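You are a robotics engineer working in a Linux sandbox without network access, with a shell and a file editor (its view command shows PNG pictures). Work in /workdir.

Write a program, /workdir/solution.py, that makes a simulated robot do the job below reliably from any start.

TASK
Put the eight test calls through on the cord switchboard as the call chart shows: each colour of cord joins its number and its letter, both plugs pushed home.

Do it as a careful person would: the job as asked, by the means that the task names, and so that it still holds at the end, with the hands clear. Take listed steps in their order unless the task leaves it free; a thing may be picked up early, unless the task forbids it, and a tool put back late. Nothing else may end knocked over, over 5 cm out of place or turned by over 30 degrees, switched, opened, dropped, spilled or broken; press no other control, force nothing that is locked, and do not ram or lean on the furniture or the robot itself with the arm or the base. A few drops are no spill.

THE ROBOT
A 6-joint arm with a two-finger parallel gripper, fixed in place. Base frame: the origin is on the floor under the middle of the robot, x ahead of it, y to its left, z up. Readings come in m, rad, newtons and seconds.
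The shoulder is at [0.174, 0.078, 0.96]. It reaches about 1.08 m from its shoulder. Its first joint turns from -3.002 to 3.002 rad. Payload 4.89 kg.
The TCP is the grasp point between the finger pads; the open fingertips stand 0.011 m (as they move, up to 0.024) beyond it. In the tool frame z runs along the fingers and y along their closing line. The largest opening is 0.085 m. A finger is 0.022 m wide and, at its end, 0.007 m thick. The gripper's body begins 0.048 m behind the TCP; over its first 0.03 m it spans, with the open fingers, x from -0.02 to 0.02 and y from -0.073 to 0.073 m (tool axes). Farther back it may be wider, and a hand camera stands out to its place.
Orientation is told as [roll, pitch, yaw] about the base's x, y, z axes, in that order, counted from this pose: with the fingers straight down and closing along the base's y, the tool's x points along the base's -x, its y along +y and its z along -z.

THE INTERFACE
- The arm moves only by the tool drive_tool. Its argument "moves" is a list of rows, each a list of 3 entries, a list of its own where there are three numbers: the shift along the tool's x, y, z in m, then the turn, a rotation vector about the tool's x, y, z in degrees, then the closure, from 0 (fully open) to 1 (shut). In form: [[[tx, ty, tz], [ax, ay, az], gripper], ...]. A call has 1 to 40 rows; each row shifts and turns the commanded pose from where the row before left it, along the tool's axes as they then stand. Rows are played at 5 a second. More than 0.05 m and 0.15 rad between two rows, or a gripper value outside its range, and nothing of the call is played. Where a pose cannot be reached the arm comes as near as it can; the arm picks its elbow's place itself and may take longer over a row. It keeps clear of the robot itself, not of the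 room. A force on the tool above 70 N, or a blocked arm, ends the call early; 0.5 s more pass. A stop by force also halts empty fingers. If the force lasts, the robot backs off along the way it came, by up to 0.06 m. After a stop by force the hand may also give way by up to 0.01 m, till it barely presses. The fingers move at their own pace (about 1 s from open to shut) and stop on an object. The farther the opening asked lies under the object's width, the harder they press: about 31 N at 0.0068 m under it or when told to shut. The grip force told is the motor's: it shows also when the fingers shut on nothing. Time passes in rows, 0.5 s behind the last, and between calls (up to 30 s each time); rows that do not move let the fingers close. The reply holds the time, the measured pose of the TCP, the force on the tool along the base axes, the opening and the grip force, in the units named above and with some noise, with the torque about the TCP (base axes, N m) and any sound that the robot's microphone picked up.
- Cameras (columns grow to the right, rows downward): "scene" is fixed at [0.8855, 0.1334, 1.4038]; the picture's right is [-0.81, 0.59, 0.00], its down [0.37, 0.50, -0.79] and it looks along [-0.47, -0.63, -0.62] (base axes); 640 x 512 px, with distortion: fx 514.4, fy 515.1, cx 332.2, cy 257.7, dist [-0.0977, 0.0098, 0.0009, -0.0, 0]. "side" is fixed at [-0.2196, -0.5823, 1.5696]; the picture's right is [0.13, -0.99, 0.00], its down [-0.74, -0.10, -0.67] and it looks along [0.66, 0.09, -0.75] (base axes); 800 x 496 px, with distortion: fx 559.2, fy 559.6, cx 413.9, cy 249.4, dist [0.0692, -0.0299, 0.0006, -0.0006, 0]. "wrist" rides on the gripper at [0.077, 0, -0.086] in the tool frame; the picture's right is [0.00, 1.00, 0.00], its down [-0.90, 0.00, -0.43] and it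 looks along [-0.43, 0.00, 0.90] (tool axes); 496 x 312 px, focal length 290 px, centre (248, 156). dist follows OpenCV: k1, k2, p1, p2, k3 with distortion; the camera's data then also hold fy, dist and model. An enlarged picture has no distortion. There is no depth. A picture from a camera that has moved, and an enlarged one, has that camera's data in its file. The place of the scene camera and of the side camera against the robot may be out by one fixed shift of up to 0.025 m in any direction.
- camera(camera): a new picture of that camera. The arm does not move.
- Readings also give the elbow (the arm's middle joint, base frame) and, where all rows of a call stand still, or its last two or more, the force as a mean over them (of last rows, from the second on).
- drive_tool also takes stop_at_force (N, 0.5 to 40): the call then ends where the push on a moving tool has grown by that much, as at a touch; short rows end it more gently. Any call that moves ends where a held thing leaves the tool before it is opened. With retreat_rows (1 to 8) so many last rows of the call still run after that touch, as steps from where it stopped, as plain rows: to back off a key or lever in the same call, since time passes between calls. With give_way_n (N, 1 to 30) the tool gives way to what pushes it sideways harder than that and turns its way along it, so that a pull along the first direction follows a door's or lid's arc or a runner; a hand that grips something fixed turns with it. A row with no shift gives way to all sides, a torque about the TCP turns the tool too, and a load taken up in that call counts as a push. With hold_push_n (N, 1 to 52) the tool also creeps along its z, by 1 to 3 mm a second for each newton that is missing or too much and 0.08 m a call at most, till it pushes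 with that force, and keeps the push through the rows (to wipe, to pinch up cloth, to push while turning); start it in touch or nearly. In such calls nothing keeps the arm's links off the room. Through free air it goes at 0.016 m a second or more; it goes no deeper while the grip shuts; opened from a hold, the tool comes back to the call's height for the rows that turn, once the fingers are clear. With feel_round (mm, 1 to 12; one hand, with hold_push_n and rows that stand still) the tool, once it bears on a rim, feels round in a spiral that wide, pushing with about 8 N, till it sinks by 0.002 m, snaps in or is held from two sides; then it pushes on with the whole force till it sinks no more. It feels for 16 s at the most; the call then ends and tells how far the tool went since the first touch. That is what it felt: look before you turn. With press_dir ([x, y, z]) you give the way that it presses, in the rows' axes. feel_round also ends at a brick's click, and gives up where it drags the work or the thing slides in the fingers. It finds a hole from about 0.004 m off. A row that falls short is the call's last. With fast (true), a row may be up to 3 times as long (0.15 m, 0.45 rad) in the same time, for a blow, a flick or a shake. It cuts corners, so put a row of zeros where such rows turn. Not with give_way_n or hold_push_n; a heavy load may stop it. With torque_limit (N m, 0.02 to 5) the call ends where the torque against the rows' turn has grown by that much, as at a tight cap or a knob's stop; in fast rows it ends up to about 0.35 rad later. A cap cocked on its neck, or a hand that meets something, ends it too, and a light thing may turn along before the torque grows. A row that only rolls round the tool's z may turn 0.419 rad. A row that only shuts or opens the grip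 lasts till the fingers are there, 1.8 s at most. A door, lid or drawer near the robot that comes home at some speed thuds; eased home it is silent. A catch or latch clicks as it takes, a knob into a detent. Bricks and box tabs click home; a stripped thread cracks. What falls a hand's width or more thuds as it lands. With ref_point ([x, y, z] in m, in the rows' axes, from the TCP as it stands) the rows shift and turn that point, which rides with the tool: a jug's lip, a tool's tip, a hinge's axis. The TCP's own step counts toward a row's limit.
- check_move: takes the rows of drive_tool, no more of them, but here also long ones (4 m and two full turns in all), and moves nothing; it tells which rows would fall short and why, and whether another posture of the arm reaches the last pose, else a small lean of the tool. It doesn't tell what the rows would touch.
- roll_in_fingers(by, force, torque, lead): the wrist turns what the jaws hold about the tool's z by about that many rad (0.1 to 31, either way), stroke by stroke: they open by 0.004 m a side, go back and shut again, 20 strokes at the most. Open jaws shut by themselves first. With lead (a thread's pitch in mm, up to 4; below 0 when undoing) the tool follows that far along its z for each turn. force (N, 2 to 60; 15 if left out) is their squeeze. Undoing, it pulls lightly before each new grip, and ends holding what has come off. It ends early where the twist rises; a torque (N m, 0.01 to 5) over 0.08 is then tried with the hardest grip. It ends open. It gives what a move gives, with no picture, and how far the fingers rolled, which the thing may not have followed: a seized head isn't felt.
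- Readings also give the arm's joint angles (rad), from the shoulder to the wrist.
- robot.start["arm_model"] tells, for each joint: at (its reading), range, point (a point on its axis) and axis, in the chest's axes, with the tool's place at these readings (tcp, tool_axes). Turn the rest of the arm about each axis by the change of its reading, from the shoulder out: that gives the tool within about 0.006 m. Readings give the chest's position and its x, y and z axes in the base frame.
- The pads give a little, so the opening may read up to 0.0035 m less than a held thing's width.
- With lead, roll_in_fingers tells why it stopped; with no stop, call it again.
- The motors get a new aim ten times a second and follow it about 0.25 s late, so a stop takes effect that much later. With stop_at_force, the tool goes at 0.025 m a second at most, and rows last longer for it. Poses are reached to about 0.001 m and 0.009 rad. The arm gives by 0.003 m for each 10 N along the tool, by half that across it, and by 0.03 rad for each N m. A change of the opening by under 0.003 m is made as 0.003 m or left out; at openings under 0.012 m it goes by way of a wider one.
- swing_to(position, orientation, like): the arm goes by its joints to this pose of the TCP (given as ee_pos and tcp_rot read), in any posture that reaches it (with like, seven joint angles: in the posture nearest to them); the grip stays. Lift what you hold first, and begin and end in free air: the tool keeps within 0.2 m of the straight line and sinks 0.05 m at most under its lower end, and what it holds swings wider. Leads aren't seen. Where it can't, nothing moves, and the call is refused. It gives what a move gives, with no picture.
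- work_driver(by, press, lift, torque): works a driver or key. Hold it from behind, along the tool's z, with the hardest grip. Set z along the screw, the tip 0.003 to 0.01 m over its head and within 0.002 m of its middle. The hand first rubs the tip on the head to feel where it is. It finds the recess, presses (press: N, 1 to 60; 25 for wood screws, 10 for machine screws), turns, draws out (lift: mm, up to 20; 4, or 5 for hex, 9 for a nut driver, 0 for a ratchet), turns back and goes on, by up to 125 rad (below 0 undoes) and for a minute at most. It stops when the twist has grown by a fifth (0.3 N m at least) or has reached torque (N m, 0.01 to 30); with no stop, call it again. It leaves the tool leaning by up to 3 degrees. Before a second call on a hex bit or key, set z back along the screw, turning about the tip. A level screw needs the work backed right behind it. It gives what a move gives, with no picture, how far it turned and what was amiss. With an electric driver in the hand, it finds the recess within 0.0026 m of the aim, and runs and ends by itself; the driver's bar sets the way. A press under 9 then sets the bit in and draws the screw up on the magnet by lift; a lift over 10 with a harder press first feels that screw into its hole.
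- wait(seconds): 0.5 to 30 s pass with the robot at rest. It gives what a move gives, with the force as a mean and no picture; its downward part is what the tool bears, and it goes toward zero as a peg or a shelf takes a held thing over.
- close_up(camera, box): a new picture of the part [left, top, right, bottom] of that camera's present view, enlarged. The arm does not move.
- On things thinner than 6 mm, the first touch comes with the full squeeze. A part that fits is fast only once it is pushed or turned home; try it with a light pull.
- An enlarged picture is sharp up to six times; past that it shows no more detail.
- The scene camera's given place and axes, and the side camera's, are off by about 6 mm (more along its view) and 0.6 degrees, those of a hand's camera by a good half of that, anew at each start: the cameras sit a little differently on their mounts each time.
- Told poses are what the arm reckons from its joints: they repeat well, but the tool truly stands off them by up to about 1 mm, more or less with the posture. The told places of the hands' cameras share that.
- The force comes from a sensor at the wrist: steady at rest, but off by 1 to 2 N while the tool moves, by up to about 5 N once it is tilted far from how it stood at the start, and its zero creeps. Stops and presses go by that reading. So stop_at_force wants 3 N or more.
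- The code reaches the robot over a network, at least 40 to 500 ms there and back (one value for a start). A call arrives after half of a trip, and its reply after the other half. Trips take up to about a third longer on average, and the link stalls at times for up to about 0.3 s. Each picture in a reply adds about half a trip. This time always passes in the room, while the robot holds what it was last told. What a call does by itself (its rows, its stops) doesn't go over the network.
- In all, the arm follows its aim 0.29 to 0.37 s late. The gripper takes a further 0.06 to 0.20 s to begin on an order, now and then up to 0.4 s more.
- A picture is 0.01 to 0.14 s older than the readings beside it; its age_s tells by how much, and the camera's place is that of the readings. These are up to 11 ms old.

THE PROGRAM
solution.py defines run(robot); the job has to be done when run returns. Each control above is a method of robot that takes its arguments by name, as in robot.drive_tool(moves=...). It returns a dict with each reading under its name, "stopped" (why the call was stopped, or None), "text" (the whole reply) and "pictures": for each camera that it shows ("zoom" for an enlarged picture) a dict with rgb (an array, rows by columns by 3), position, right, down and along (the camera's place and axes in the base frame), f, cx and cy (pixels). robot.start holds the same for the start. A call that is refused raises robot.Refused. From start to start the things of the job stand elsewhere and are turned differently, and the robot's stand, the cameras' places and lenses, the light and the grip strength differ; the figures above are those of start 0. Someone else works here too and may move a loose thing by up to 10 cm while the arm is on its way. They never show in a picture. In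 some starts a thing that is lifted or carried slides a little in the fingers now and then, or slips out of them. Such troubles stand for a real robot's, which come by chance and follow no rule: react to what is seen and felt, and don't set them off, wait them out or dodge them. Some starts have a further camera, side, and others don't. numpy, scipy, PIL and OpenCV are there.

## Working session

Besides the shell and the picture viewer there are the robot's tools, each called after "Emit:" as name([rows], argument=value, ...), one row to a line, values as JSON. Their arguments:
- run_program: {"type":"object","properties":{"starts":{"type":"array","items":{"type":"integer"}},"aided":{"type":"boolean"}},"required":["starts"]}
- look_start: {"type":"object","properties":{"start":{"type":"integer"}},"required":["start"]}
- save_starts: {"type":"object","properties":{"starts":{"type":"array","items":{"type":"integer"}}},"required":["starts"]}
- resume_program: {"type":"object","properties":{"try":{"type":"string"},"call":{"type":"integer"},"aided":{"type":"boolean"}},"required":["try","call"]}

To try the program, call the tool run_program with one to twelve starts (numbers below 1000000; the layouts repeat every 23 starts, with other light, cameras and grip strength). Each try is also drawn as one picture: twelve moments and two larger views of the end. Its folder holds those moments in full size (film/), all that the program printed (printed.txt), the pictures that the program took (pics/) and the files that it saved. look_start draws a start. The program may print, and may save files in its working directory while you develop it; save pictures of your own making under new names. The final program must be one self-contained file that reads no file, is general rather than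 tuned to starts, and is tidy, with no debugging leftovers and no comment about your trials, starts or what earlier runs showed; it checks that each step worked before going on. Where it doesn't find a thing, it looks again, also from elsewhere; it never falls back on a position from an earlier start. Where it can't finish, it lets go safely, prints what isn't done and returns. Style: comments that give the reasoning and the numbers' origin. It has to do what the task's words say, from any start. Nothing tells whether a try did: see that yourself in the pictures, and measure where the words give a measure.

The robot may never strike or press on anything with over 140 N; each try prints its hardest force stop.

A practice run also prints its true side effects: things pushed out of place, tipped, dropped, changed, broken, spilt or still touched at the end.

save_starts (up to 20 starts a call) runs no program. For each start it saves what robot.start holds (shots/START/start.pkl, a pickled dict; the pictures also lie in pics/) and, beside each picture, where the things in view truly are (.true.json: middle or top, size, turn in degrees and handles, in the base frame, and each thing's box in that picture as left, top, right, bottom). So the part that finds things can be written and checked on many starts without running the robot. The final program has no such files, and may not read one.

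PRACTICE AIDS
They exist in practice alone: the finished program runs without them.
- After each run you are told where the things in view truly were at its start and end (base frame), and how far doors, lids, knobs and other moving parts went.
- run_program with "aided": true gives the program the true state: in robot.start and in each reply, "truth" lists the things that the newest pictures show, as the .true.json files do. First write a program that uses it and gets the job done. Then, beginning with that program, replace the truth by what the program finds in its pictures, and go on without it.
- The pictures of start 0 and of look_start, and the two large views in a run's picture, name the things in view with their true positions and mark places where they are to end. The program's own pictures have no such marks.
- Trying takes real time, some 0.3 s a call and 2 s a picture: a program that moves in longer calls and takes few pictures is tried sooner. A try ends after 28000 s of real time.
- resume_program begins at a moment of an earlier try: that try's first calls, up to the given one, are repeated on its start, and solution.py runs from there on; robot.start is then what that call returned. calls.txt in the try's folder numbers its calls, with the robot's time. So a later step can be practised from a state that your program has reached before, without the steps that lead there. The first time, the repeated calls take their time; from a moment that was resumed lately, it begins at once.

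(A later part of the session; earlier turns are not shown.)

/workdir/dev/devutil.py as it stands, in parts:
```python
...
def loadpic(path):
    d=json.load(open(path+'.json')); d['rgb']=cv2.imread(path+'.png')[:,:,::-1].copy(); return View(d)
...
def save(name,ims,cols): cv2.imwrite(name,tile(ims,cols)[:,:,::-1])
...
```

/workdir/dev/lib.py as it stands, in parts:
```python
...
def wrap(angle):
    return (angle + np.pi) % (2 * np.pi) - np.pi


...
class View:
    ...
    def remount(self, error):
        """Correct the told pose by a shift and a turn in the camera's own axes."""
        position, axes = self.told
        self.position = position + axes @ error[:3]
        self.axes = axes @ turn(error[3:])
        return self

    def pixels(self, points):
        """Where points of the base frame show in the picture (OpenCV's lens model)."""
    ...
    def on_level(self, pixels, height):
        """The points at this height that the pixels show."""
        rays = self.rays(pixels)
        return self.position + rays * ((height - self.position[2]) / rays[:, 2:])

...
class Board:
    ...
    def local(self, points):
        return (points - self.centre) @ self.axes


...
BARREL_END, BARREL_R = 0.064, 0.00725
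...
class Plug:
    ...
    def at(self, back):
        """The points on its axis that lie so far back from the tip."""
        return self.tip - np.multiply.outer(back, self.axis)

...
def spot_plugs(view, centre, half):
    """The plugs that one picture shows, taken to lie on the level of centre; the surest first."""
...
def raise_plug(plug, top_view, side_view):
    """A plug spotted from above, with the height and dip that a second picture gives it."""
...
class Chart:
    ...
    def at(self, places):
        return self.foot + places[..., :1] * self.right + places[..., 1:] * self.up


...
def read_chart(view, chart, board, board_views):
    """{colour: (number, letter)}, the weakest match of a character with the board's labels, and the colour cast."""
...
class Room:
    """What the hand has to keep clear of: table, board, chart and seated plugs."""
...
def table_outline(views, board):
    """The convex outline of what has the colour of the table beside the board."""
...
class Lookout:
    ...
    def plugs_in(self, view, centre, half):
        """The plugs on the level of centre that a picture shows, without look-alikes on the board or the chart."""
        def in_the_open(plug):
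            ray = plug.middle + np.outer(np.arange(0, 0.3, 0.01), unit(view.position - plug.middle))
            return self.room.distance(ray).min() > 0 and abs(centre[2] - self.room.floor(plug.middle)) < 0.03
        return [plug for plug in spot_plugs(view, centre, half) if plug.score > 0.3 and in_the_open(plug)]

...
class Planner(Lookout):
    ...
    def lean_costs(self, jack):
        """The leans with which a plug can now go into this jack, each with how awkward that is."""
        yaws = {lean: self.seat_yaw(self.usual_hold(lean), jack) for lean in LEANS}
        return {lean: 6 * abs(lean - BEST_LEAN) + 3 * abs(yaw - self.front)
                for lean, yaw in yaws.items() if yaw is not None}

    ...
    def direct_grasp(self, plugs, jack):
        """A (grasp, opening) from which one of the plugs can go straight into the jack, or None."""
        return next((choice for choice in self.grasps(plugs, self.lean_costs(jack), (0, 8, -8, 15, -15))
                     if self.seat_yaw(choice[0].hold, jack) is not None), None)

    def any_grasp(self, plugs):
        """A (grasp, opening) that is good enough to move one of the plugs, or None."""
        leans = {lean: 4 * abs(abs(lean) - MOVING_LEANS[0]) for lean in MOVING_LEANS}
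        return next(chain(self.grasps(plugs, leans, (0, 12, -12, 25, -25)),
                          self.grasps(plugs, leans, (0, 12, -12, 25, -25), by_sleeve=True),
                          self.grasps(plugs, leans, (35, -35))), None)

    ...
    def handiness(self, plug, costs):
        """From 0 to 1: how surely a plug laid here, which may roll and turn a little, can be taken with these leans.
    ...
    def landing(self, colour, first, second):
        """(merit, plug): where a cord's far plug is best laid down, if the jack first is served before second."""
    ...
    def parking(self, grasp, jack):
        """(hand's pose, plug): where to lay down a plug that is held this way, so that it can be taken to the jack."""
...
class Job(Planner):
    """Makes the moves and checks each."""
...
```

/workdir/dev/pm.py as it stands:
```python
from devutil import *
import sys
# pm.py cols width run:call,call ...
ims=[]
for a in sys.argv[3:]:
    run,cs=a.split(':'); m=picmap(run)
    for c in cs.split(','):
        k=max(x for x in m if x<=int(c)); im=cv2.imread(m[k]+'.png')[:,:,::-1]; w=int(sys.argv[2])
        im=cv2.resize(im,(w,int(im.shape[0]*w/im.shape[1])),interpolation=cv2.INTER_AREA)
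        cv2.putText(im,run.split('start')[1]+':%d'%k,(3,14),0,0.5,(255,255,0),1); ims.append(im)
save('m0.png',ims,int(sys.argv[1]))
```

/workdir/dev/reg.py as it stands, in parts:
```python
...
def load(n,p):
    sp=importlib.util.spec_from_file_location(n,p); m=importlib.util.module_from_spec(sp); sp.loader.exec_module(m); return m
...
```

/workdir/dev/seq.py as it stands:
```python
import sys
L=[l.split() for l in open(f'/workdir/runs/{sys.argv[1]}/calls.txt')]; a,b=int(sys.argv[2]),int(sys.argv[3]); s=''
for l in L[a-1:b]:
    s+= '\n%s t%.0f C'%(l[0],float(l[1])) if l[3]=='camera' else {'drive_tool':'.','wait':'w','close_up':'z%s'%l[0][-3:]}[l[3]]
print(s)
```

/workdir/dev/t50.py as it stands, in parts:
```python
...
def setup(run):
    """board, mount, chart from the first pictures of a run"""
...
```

View /workdir/dev/m0.png

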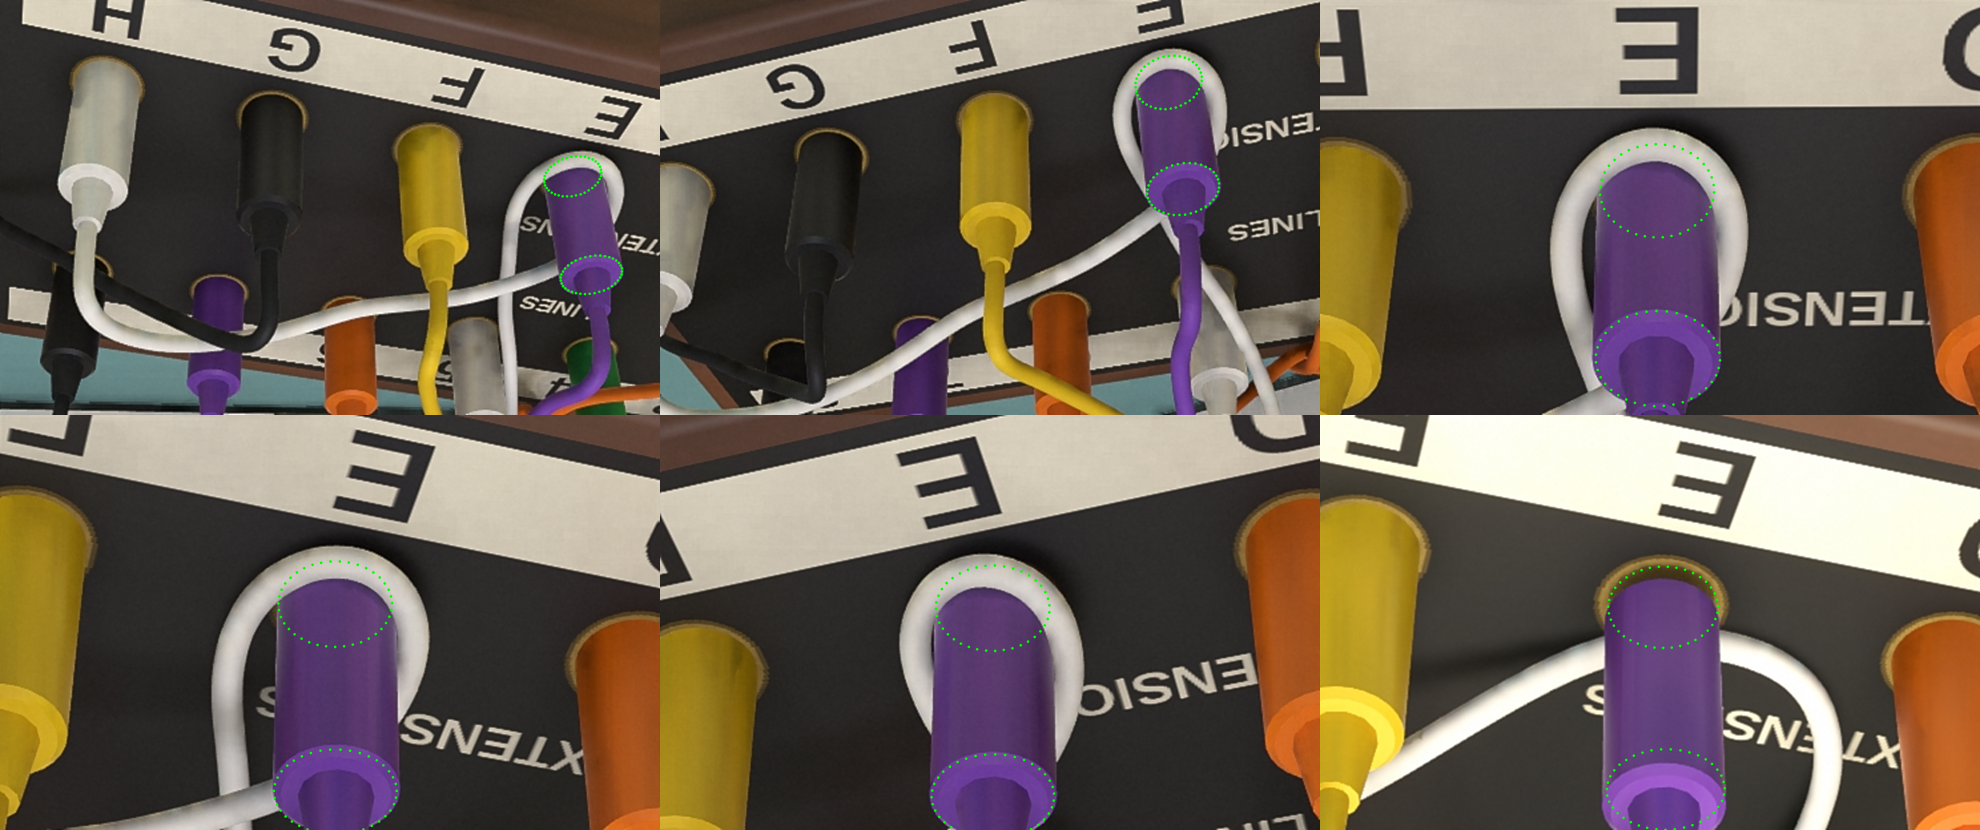

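```bash
cd /workdir/dev; for r in ../runs/038* ../runs/039*; do echo $r; head -30 $r/printed.txt | cut -c1-140; done; cat > t56.py <<'E'
import glob,re,numpy as np
for f in sorted(glob.glob('../runs/03[3-5]*/log.txt')+glob.glob('../runs/040*/log.txt')):
    t=open(f).read(); top=re.findall(r'board \[[^,]+, [^,]+, ([\d.]+)',t)
    T=re.findall(r'(touch|PRESS) (\w) \[[^,]+, [^,]+, ([-\d.]+)\]',t)
    print(f.split('/')[2],top[:1],' '.join(('*' if k=='PRESS' else '')+j+':'+'%.1f'%float(z) for k,j,z in T))
E
python3 t56.py
```

```text
../runs/038*
../runs/039_start115
5 3.37 [ 1.6 -1.1  0.7] 1981.0
40 0.77 [ 1.5 -0.3  7. ] 1992.6
5 1.37 [ 2.7 -1.3  0.6] 2003.2
5 1.57 [ 2.9 -1.   1.2] 2024.2
5 1.67 [ 1.9 -0.4  1. ] 2065.2
40 0.57 [1.2 0.  7.4] 2076.8
[]
{} []
[824 t2093] doubtful [] of 1
   call 829 None  pop [2.3, -1.2, -1.6] 0.0149
[831 t2107]   gauge [0.81] [-0.14, 0.54, 2.27] nod 1.5
[835 t2112]   gauge [0.76] [0.05, 0.65, 2.33] nod 1.5
[837 t2125] enter 11.2 ring [-0.07, 0.08]
[838 t2127] push 31.2 29 snap lean 50
[845 t2138]   touch E [0.08, 0.03, 0.17] None 0.0083
[850 t2153] doubtful [] of 1

033_start37 [] 5:0.0 H:0.0 3:0.3 F:-0.1 7:1.8 *7:-0.6 7:1.6 *7:-0.6 7:2.5 *7:-0.2 7:3.2 7:-0.1 E:-0.4 1:0.0 C:0.0 6:-0.2 D:-0.1
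034_start37 [] 
035_start32 ['0.7992'] B:0.1 4:-0.1 6:-0.2 D:-0.1 2:-0.1 A:-0.2 5:-0.2 H:-0.2 8:-0.3 G:-0.1 3:-0.1 F:-0.1 7:-0.3 E:-0.2 1:-0.3 C:-0.1
035_start40 ['0.8004'] B:-0.7 4:-0.6 6:-0.5 D:-0.5 2:-0.4 A:-0.6 8:-0.6 G:-0.6 5:-0.7 H:-0.7 3:-0.6 F:-0.6 7:-0.6 E:-0.5 1:-0.7 C:-0.6
035_start41 ['0.8007'] B:-0.0 4:0.1 6:-0.1 D:0.3 2:0.3 A:0.1 8:0.4 G:0.1 5:8.8 *5:-0.1 5:-0.0 H:-0.1 3:0.1 F:-0.0 7:-0.0 E:-0.1 1:0.2 C:-0.0 4:0.4 *4:-0.1 4:11.1 *4:0.1 4:3.7 *4:-0.3 4:0.2 7:0.3 *7:-0.0 7:0.4
035_start42 ['0.7999'] B:-0.4 4:-0.4 6:-0.5 D:-0.2 2:-0.2 A:-0.5 8:-0.5 G:-0.7 H:-0.3 5:-0.4 3:-0.3 F:-0.5 7:-0.3 E:-0.4 1:-0.5 C:-0.2
035_start43 ['0.7999'] B:0.1 4:-0.1 6:-0.2 D:-0.4 2:-0.2 A:-0.1 8:0.0 G:-0.2 3:0.3 F:-0.3 7:0.1 E:-0.2 1:-0.2 C:-0.2 5:0.1 H:-0.3
035_start44 ['0.8005'] B:-0.3 4:-0.3 6:-0.1 D:-0.2 2:-0.0 A:-0.2 5:0.1 H:-0.3 3:-0.1 F:-0.4 7:-0.2 E:-0.1 1:-0.2 C:3.0 *C:-0.7 C:-0.1 8:-0.3 G:-0.2
035_start45 ['0.8002'] B:-0.1 4:-0.2 6:-0.1 D:-0.3 8:0.0 G:-0.4 H:-0.2 5:0.6 3:-0.1 F:-0.2 1:0.1 C:-0.2 2:-0.2 A:-0.2 7:0.0 E:-0.1
035_start46 ['0.7998'] 6:0.2 D:-0.1 A:0.2 2:-0.0 8:0.1 G:0.1 H:10.9 *H:-0.3 H:0.2 5:3.7 *5:-0.8 5:-0.0 3:0.2 F:-0.0 7:0.1 E:-0.1 1:-0.1 C:-0.1 B:0.1 4:-0.0
035_start47 ['0.7997'] 4:0.2 B:-0.1 6:0.2 D:0.2 2:0.1 A:0.1 8:0.1 G:0.1 5:0.2 H:0.2 3:-0.0 F:0.1 7:-0.0 E:0.2 1:0.3 C:0.1
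035_start50 ['0.8005'] 2:-0.1 A:0.8 8:-0.3 G:-0.2 5:-0.3 H:-0.3 3:-0.4 F:-0.6 7:-0.3 E:-0.4 4:-0.3 B:-0.4 6:-0.3 D:-0.2 1:-0.3 C:-0.2
035_start58 ['0.8006'] 6:0.1 D:0.0 2:0.0 A:-0.1 8:0.3 G:-0.2 H:10.2 *H:-0.1 H:0.2 5:0.0 3:0.3 F:-0.1 7:0.2 E:0.0 B:0.0 4:0.1 1:0.2 C:-0.1
035_start60 ['0.7995'] B:0.2 4:0.3 6:0.2 6:0.4 6:0.3 6:0.5 2:0.2 A:0.1 8:0.2 G:0.1 H:0.0 5:0.1 3:0.3 F:0.2 7:0.4 E:0.1 1:0.4 C:0.2 D:0.3
040_start119 [] 6:-0.5 D:-0.5 1:-0.5 C:-0.4head: cannot open '../runs/038*/printed.txt' for reading: No such file or directory
```

```bash
cd /workdir/dev; for s in 240 237 229 230; do echo == $s; python3 seq.py 041_start$s 40 1100 | cut -c1-130; done
```

```text
== 240
.z41
42 t53 C.z44.z46..w.z51......w.z60.w.z64.....w.......
78 t126 C.z80.z82..w.z87......
94 t163 C.z96.z98..w.z103......
110 t201 C.z112.z114..w.z119......
126 t238 C.z128.z130..w.z135......
142 t274 C.z144.z146.z148.z150.z152.z154.z156..w.z161.......w.z171.w.z175......w.......
190 t395 C.z192.z194..w.z199.....z205.w.z209......w.......
224 t474 C.z226.z228.z230.z232.z234.z236.z238..w.z243......w.z252.w.z256......w.......
271 t583 C.z273.z275..w.z280.....z286.w.z290......w.......
305 t659 C.z307.z309.z311.z313.z315.z317.z319..w.z324......w.z333.w.z337......w.......
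352 t773 C.z354.z356..w.z361.....z367.w.z371......w.......
386 t848 C.z388.z390.z392.z394.z396.z398.z400..w.z405......w.z414.w.z418......w.......
433 t961 C.z435.z437..w.z442.....z448.w.z452......w.......
467 t1043 C.z469.z471.z473.z475.z477.z479.z481..w.z486......w.z495.w.z499......w.......
514 t1163 C.z516.z518..w.z523.....z529.w.z533......w.......
548 t1245 C.z550.z552.z554.z556.z558.z560..w.z565......w.z574.w.z578......w......w......w......w......w......w......w.......
635 t1415 C........w.z646.w.z650......w.......
665 t1504 C.z667.z669..w.z674.....z680.w.z684......w.......
699 t1580 C.z701.z703.z705.z707..w.z712.......w.z722.w.z726..w......w.......
744 t1699 C.z746.z748..w.z753.....z759.w.z763......w.......
778 t1776 C.z780.z782.z784..w.z789.....z795.w.z799......w.......
814 t1859 C.z816.z818.z820.z822...
== 237
.z41
42 t56 C.z44.z46..w.z51.......w.z61.w.z65.....w.......
79 t149 C.z81.z83.z85.z87.z89.z91..
94 t172 C.z96.z98........w.z109.w.z113.....w.......
127 t242 C.z129.z131..w.z136.....z142.w.z146......w.......
161 t319 C.z163.z165.z167.z169.z171.z173..w.z178......w.z187.w.z191......w.......
206 t434 C.z208.z210..w.z215.....z221.w.z225......w.......
240 t511 C.z242.z244.z246.z248.z250.z252..w.z257......w.z266.w.z270......w.......
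285 t626 C.z287.z289..w.z294.....z300.w.z304......w.......
319 t702 C.z321.z323.z325.z327.z329.z331..w.z336......w.z345.w.z349......w.......
364 t816 C.z366.z368..w.z373.....z379.w.z383......w.......
398 t897 C.z400.z402.z404.z406.z408.z410..w.z415..........
426 t965 C.z428.z430..w.z435..........
446 t1011 C.z448.z450..w.z455..........
466 t1057 C.z468.z470..w.z475........
484 t1098 C.z486.z488.z490.z492.z494.z496.z498..w.z503.......w.z513.w.z517......w.......
532 t1226 C.z534.z536..w.z541.....z547.w.z551......w.......
566 t1305 C.z568.z570.z572.z574.z576.z578..w.z583......w.z592.w.z596......w.......
611 t1417 C.z613.z615..w.z620.....z626.w.z630......w.......
645 t1495 C.z647.z649.z651.z653.z655.z657..w.z662..........
673 t1563 C.z675.z677..w.z682......w.z691.w.z695......w.......
710 t1670 C.z712.z714..w.z719.....z725.w.z729......w.......
744 t1746 C.z746.z748.z750.z752..w.z757..........
768 t1804 C.z770.z772..w.z777..........
788 t1855 C.z790.z792..w.z797..........
808 t1906 C.z810.z812..w.z817..........
828 t1955 C.z830.z832.z834..w.z839...
843 t1994 C.z845.z847..w.z852..........
863 t2044 C.z865.z867..w.z872..........
883 t2094 C.z885.z887..w.z892..........
903 t2141 C.z905.z907.z909.z911.z913.z915.z917.z919...w.z925.......w.z935.w.z939......w.......
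954 t2276 C.z956.z958..w.z963.....z969.w.z973......w.......
988 t2358 C.z990.z992.z994.z996.z998.z000...
== 229
.z41
42 t65 C.z44.z46..w.z51......w.z60.w.z64.....w.......
78 t145 C.z80.z82..w.z87.....z93.w.z97......w.......
112 t235 C.z114.z116.z118.z120.z122.z124..w.z129......w.z138.w.z142......w.......
157 t365 C.z159.z161..w.z166.....z172.w.z176......w.......
191 t454 C.z193.z195.z197.z199.z201.z203..w.z208......w.z217.w.z221......w.......
236 t583 C.z238.z240..w.z245.....z251.w.z255......w.......
270 t673 C.z272.z274.z276.z278.z280.z282..w.z287.......w.z297.w.z301......w.......
316 t811 C.z318.z320..w.z325.....z331.w.z335......w.......
350 t904 C.z352.z354.z356.z358.z360.z362..w.z367..........
378 t980 C.z380.z382...w.z388.......w.z398.w.z402......w.......
417 t1107 C.z419.z421..w.z426...
430 t1139 C.z432.z434..w.z439...
443 t1172 C.z445.z447..w.z452.....z458.w.z462....w.z469....w.z476......w......w......w.......
505 t1323 C.z507.z509.z511.z513.z515..w.z520.......w.z530.w.z534......w.......
549 t1458 C.z551.z553..w.z558.....z564.w.z568......w.......
583 t1553 C.z585.z587.z589.z591..w.z596......w.z605.w.z609......w......w......w.......
638 t1693 C.z640.z642..w.z647.....z653.w.z657......w.......
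672 t1781 C.z674.z676.z678.z680..w.z685.......w.z695.w.z699......w.......
714 t1909 C.z716.z718..w.z723.....z729.w.z733......w.......
748 t1999 C.z750.z752.z754.z756...
== 230

40 t48 C.z42.z44..w.z49......w.z58.w.z62.....w.......
76 t121 C.z78.z80..w.z85.....z91.w.z95......w.......
110 t201 C.z112.z114.z116.z118.z120.z122.z124..w.z129......w.z138.w.z142......w.......
157 t320 C.z159.z161..w.z166.....z172.w.z176......w.......
191 t399 C.z193.z195.z197.z199.z201.z203.z205..w.z210......w.z219.w.z223......w.......
238 t515 C.z240.z242..w.z247.....z253.w.z257......w.......
272 t596 C.z274.z276.z278.z280.z282.z284.z286...w.z292.......w.z302.w.z306......w.......
321 t730 C.z323.z325..w.z330........
339 t765 C.z341.z343..w.z348.....z354.w.z358......w.......
373 t847 C.z375.z377.z379.z381.z383.z385..w.z390..........
401 t913 C.z403.z405..w.z410.......w.z420.w.z424......w.......
439 t1023 C.z441.z443..w.z448.....z454.w.z458......w.......
473 t1106 C.z475.z477.z479.z481.z483.z485..w.z490.......w.z500.w.z504......w.......
519 t1232 C.z521.z523..w.z528.....z534.w.z538......w......w......w......w......w......w......w.......
595 t1371 C......z602.w.z606......w......w......w......w......w......w......w.......
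663 t1484 C......z670.w.z674......w......w......w......w......w.......
717 t1576 C.z719.z721.z723.z725.z727.z729..w.z734.......w.z744.w.z748......w.......
763 t1707 C.z765.z767..w.z772.....z778.w.z782......w.......
797 t1787 C.z799.z801.z803.z805..w.z810......w.z819.w.z823......w.......
838 t1897 C.z840.z842..w.z847.....z853.w.z857......w.......
872 t1976 C.z874.z876.z878.z880.z882.z884.z886...w........
```

```bash
cd /workdir/dev; python3 pm.py 5 400 041_start240:80,82,87,103,135,156,161 041_start229:421,426,439 041_start237:750,752,772,792,812,834,839,847,867,887,919,410,430,450,470
```

```text
(no output)
```

View /workdir/dev/m0.png

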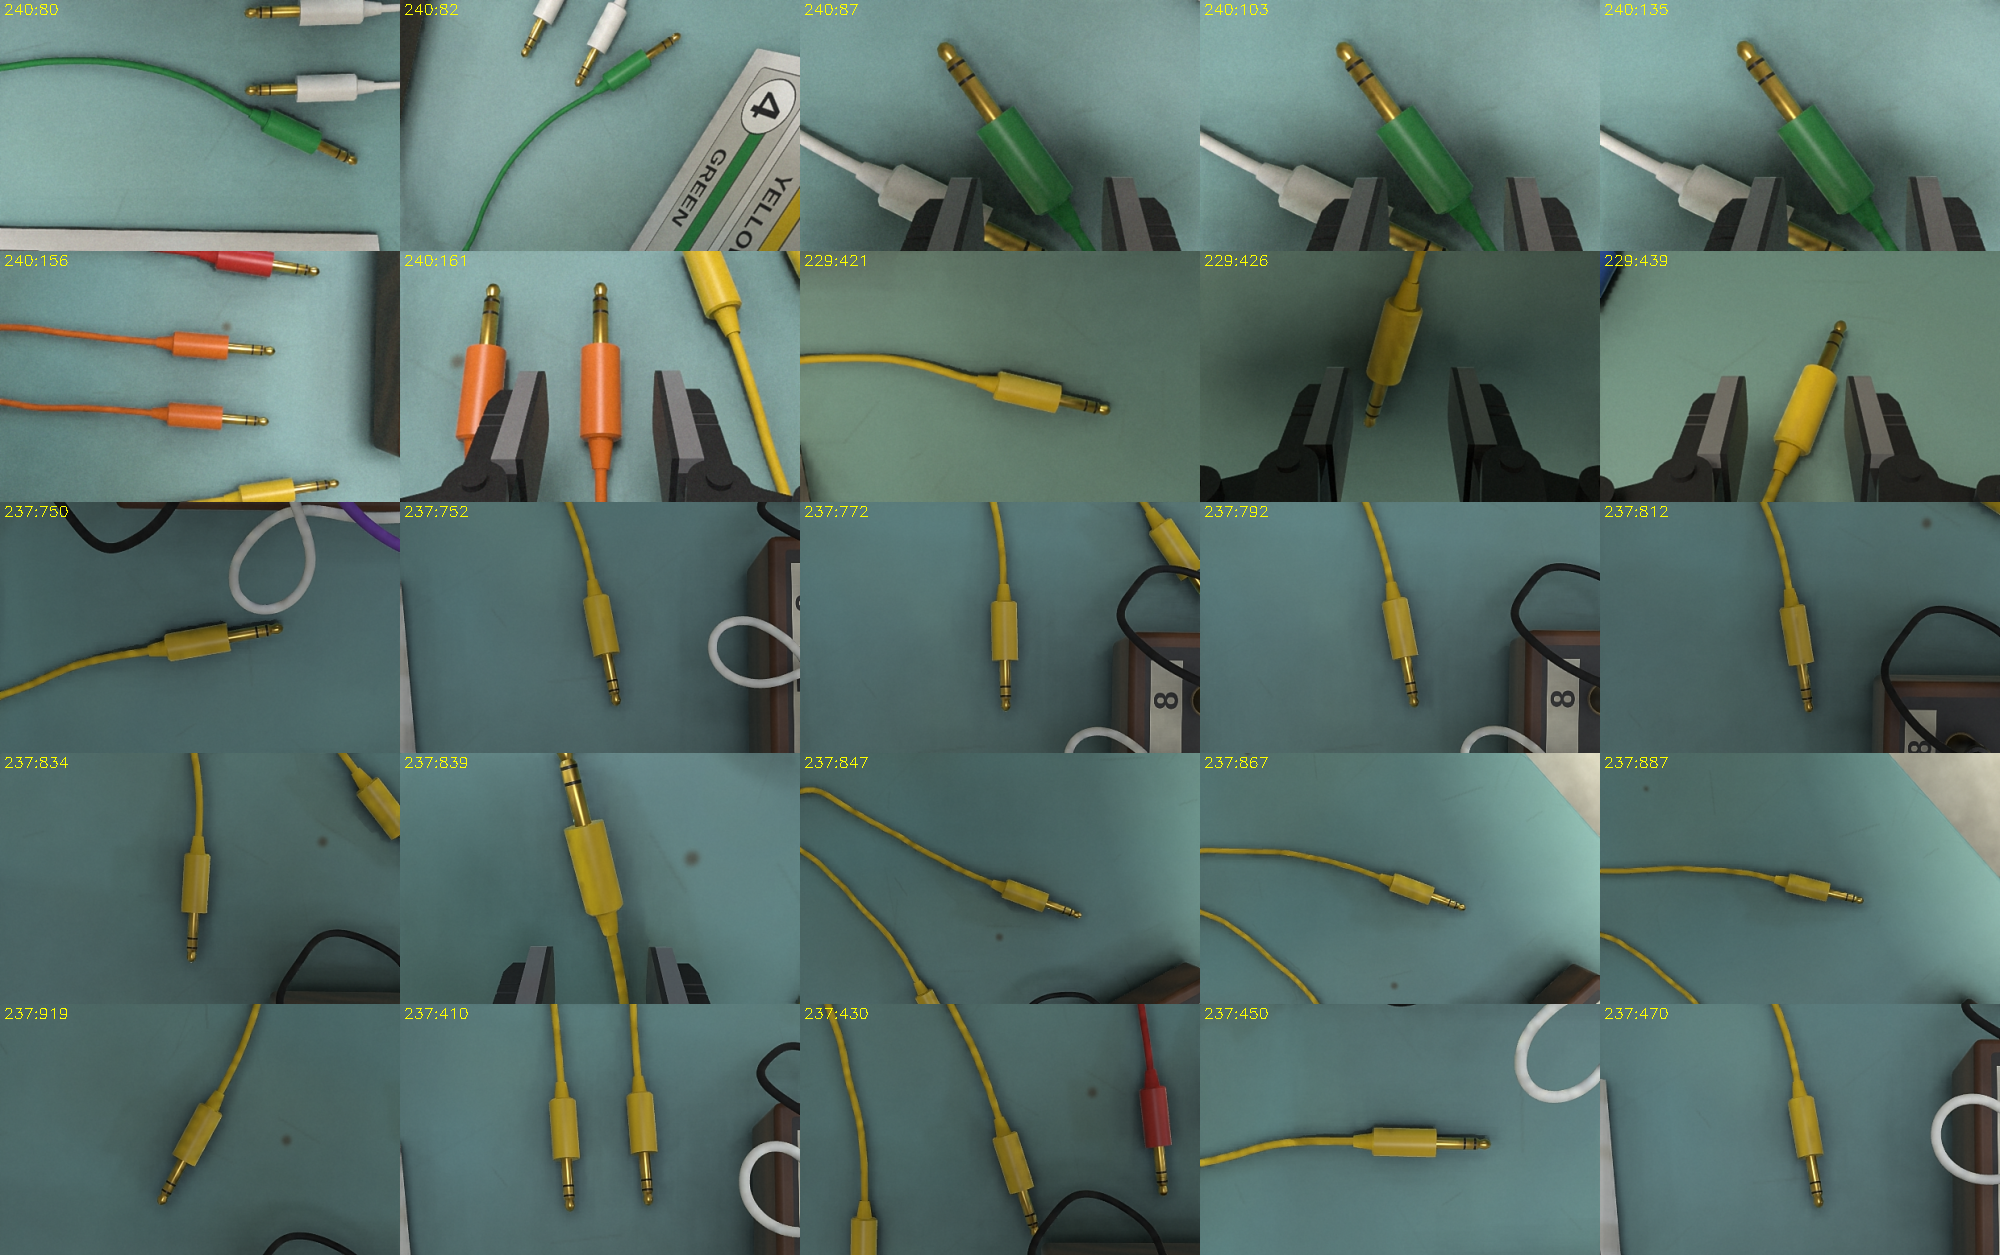

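```bash
cd /workdir/dev; cat > t57.py <<'E'
from t50 import *
def prep(run):
    m,b,mount,ch,v,z=setup(run); cast=read_chart(v,ch,b,[loadpic(m[k]).remount(mount) for k in z[:2]])[2]
    def L(k,c=cast):
        v=loadpic(m[k]).remount(mount); v.rgb=v.rgb/c; return v
    return m,b,L,cast
def show(p,b): return '%s %s y%d d%d s%.2f q%.2f'%(p.colour,((b.local(p.middle)+[0,0,0.06-BARREL_R])*1000).round(1).tolist(),np.degrees(wrap(p.yaw-b.yaw)),np.degrees(p.dip),p.score,p.quality)
if __name__=='__main__':
  ims=[]
  for run,ks in (('041_start229',(421,434,447)),('041_start237',(410,430,450,470,752,772,792,812,834,847,867,887,919))):
    m,b,L,cast=prep(run); print(run,cast)
    for k in ks:
        side,top=L(k-2),L(k); near=top.on_level(top.size/2,b.table+BARREL_R)[0]
        for p in spot_plugs(top,near,0.17):
            if p.colour=='yellow' and p.score>0.3:
                r=raise_plug(p,top,side); print(k,show(p,b),'->',show(r,b))
                for v in (side,top):
                    for q,c in ((p,(255,0,0)),(r,(255,255,255))):
                        for x in v.pixels(q.at(np.array([0,0.03,0.064]))): cv2.circle(v.rgb,tuple(np.int32(x).tolist()),3,c,-1)
        if k in (421,434,752,772,834,847): ims+=[side.rgb,top.rgb]
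  save('m0.png',ims,4)
E
python3 t57.py
```

```text
041_start229 [1.0239 1.0079 0.9683]
421 yellow [229.2, -167.7, 0.0] y-13 d0 s0.92 q0.92 -> yellow [229.5, -166.9, 2.0] y0 d-28 s0.92 q0.93
434 yellow [229.2, -167.3, 0.0] y-13 d0 s0.90 q0.90 -> yellow [229.4, -164.4, 6.7] y0 d-27 s0.90 q0.93
447 yellow [229.0, -167.5, 0.0] y-13 d0 s0.91 q0.91 -> yellow [229.3, -164.6, 6.7] y0 d-27 s0.91 q0.93
041_start237 [0.9434 0.9857 1.0709]
410 yellow [-172.4, -181.1, -0.0] y4 d0 s0.92 q0.92 -> yellow [-171.7, -181.0, -0.1] y4 d1 s0.92 q0.90
410 yellow [-175.9, -137.4, -0.0] y4 d0 s0.91 q0.91 -> yellow [-175.1, -137.3, -0.0] y4 d1 s0.91 q0.91
430 yellow [-223.6, -91.8, -0.0] y17 d0 s0.85 q0.85 -> yellow [-223.5, -91.8, 0.1] y17 d1 s0.85 q0.85
430 yellow [-176.3, -180.1, -0.0] y176 d0 s0.42 q0.53 -> yellow [-182.3, -178.3, 6.9] y166 d-46 s0.42 q0.35
450 yellow [-173.5, -179.8, -0.0] y0 d0 s0.92 q0.92 -> yellow [-173.4, -180.1, -0.5] y-1 d2 s0.92 q0.94
470 yellow [-139.9, -158.9, -0.0] y10 d0 s0.91 q0.91 -> yellow [-139.4, -158.9, -0.3] y10 d0 s0.91 q0.84
752 yellow [-139.7, -158.3, -0.0] y11 d0 s0.90 q0.90 -> yellow [-139.5, -158.4, -0.3] y11 d0 s0.90 q0.91
772 yellow [-180.4, -138.1, -0.0] y1 d0 s0.93 q0.93 -> yellow [-180.0, -138.1, 1.5] y1 d2 s0.93 q0.92
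772 yellow [-229.0, -39.2, -0.0] y-145 d0 s0.43 q0.55 -> yellow [-227.2, -41.0, 7.3] y-132 d-33 s0.43 q0.32
792 yellow [-180.8, -138.3, -0.0] y11 d0 s0.93 q0.93 -> yellow [-180.4, -138.3, 1.1] y11 d1 s0.93 q0.92
812 yellow [-198.1, -120.6, -0.0] y10 d0 s0.92 q0.92 -> yellow [-198.1, -120.7, -0.1] y9 d0 s0.92 q0.89
834 yellow [-239.1, -119.8, -0.0] y-2 d0 s0.93 q0.93 -> yellow [-238.8, -119.9, -1.5] y-2 d0 s0.93 q0.93
834 yellow [-283.2, -11.7, -0.0] y-140 d0 s0.31 q0.62 -> yellow [-282.6, -13.2, 6.1] y-150 d31 s0.31 q0.37
847 yellow [-282.5, -11.2, -0.0] y40 d0 s0.89 q0.89 -> yellow [-282.5, -11.4, -0.5] y40 d0 s0.89 q0.90
867 yellow [-312.2, 22.3, -0.0] y25 d0 s0.87 q0.87 -> yellow [-311.8, 22.5, 1.6] y25 d0 s0.87 q0.89
887 yellow [-333.1, 42.0, -0.0] y31 d0 s0.87 q0.87 -> yellow [-333.1, 41.8, -1.2] y31 d0 s0.87 q0.90
919 yellow [-267.5, -97.4, -0.0] y-28 d0 s0.94 q0.94 -> yellow [-267.3, -97.4, -0.3] y-28 d1 s0.94 q0.94
```

View /workdir/dev/m0.png

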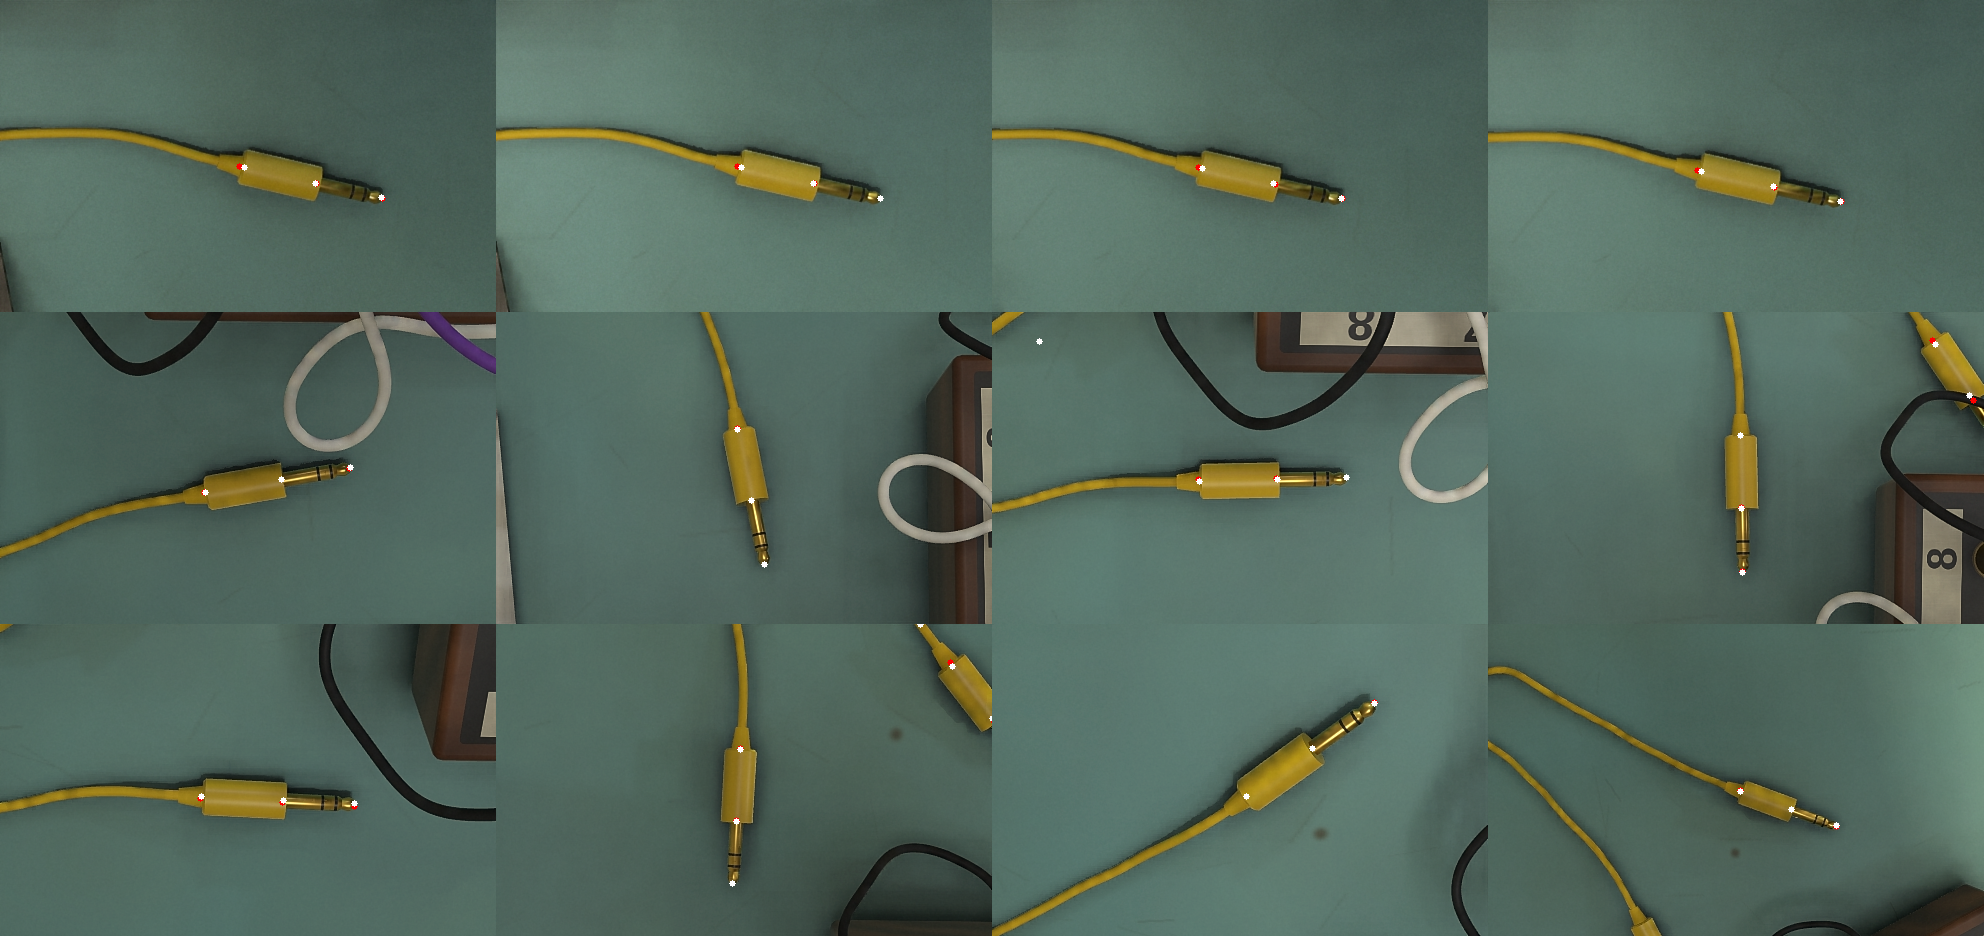

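```bash
cd /workdir/dev; cat > t58.py <<'E'
from t57 import *
import os
def job(run,seated):
    m,b,mount,ch,v,z=setup(run); m,b,L,cast=prep(run); s=int(run.split('start')[1])
    class R: start=pickle.load(open(f'/workdir/shots/{s%23}/start.pkl','rb')); Refused=OSError
    j=Job(R); j.log=lambda *a:None; j.room=Room(j.arm.kinematics,b); j.room.chart=ch
    j.room.outline=table_outline([L(k) for k in sorted(m) if 23<k<42 and 'wrist' in m[k]],b)
    j.calls=dict(red=('1','C'),blue=('2','A'),yellow=('3','F'),green=('4','B'),white=('5','H'),orange=('6','D'),purple=('7','E'),black=('8','G'))
    j.room.seated={k:c for c,js in j.calls.items() for k in js if k in seated}; return j,L
if __name__=='__main__':
  j,L=job('041_start237','1C2A4B5H6D7E8G'); b=j.board; print('chart',b.local(j.room.chart.foot),np.degrees(wrap(j.room.chart.yaw-b.yaw-np.pi)))
  for n,k in enumerate((752,772,792,812,834,847,867,887,919)):
    top=L(k); near=top.on_level(top.size/2,b.table+BARREL_R)[0]; j.failures['yellow']=4+n
    j.loose=plugs=[p for p in j.plugs_in(top,near,0.17) if p.colour=='yellow']; print(k,[show(p,b) for p in plugs])
    for jack in '3F':
        mer,land=j.landing('yellow',jack,'3F'.replace(jack,'')); d=j.direct_grasp(plugs,jack); c=j.lean_costs(jack)
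        g=j.any_grasp(plugs[::-1]); laid=j.parking(g[0],jack)[1]
        print('  ',jack,round(mer,2),np.degrees(list(c)),d and np.degrees([d[0].lean,d[0].skew]),'h%.2f'%j.handiness(plugs[0],c),'park',round(np.degrees(g[0].lean)),show(laid,b)[7:-12],'h%.2f'%j.handiness(laid,c))
E
python3 t58.py
```

```text
chart [ 0.0434 -0.2547 -0.06  ] 5.999999999999983
752 ['yellow [-139.7, -158.3, -0.0] y11 d0 s0.90 q0.90']
   3 0.39 [45. 50. 55. 60.] None h0.30 park -35 [20.0, -180.0, 0.0] y-8 d0 h0.99
   F 0.18 [35. 45. 50. 55. 60.] None h0.30 park -8 [-60.0, -160.0, 0.0] y-8 d0 h0.96
772 ['yellow [-180.4, -138.1, -0.0] y1 d0 s0.93 q0.93', 'yellow [-229.0, -39.2, -0.0] y-145 d0 s0.43 q0.55']
   3 0.42 [45. 50. 55. 60.] None h0.30 park 20 [-260.0, -20.0, 0.0] y-85 d0 h0.98
   F 0.2 [35. 45. 50. 55. 60.] None h0.30 park -20 [-260.0, -40.0, 0.0] y-85 d0 h0.98
792 ['yellow [-180.8, -138.3, -0.0] y11 d0 s0.93 q0.93']
   3 0.44 [45. 50. 55. 60.] None h0.30 park -20 [-200.0, -120.0, 0.0] y-28 d0 h0.99
   F 0.18 [35. 45. 50. 55. 60.] None h0.30 park -8 [-200.0, -120.0, 0.0] y-28 d0 h0.99
812 ['yellow [-198.1, -120.6, -0.0] y10 d0 s0.92 q0.92']
   3 0.48 [45. 50. 55. 60.] None h0.30 park -20 [-180.0, -140.0, 0.0] y-30 d0 h0.99
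   F 0.2 [35. 45. 50. 55. 60.] None h0.30 park -20 [-260.0, -60.0, 0.0] y-30 d0 h0.99
834 ['yellow [-239.1, -119.8, -0.0] y-2 d0 s0.93 q0.93', 'yellow [-283.2, -11.7, -0.0] y-140 d0 s0.31 q0.62']
   3 0.45 [45. 50. 55. 60.] None h0.30 park 20 [-340.0, 60.0, 0.0] y179 d0 h0.98
   F 0.19 [35. 45. 50. 55. 60.] [35.  0.] h0.30 park -20 [-260.0, -100.0, 0.0] y-22 d0 h0.96
847 ['yellow [-282.5, -11.2, -0.0] y40 d0 s0.89 q0.89']
   3 0.36 [45. 50. 55. 60.] None h0.30 park -8 [-260.0, 40.0, 0.0] y0 d0 h0.99
   F 0.19 [35. 45. 50. 55. 60.] None h0.30 park -8 [-260.0, -0.0, 0.0] y0 d0 h0.96
867 ['yellow [-312.2, 22.3, -0.0] y25 d0 s0.87 q0.87']
   3 0.34 [45. 50. 55. 60.] None h0.30 park -20 [-260.0, 40.0, 0.0] y4 d0 h0.99
   F 0.15 [35. 45. 50. 55. 60.] None h0.30 park 20 [-320.0, 60.0, 0.0] y4 d0 h0.94
887 ['yellow [-333.1, 42.0, -0.0] y31 d0 s0.87 q0.87']
   3 0.34 [45. 50. 55. 60.] None h0.30 park -35 [-340.0, 80.0, 0.0] y-8 d0 h0.99
   F 0.17 [35. 45. 50. 55. 60.] None h0.30 park 8 [-320.0, 80.0, 0.0] y11 d0 h0.94
919 ['yellow [-267.5, -97.4, -0.0] y-28 d0 s0.94 q0.94']
   3 0.42 [45. 50. 55. 60.] [55.  0.] h0.99 park -35 [-260.0, -40.0, 0.0] y-28 d0 h0.99
   F 0.17 [35. 45. 50. 55. 60.] [55. -8.] h0.99 park -20 [-240.0, -80.0, 0.0] y-28 d0 h0.99
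```

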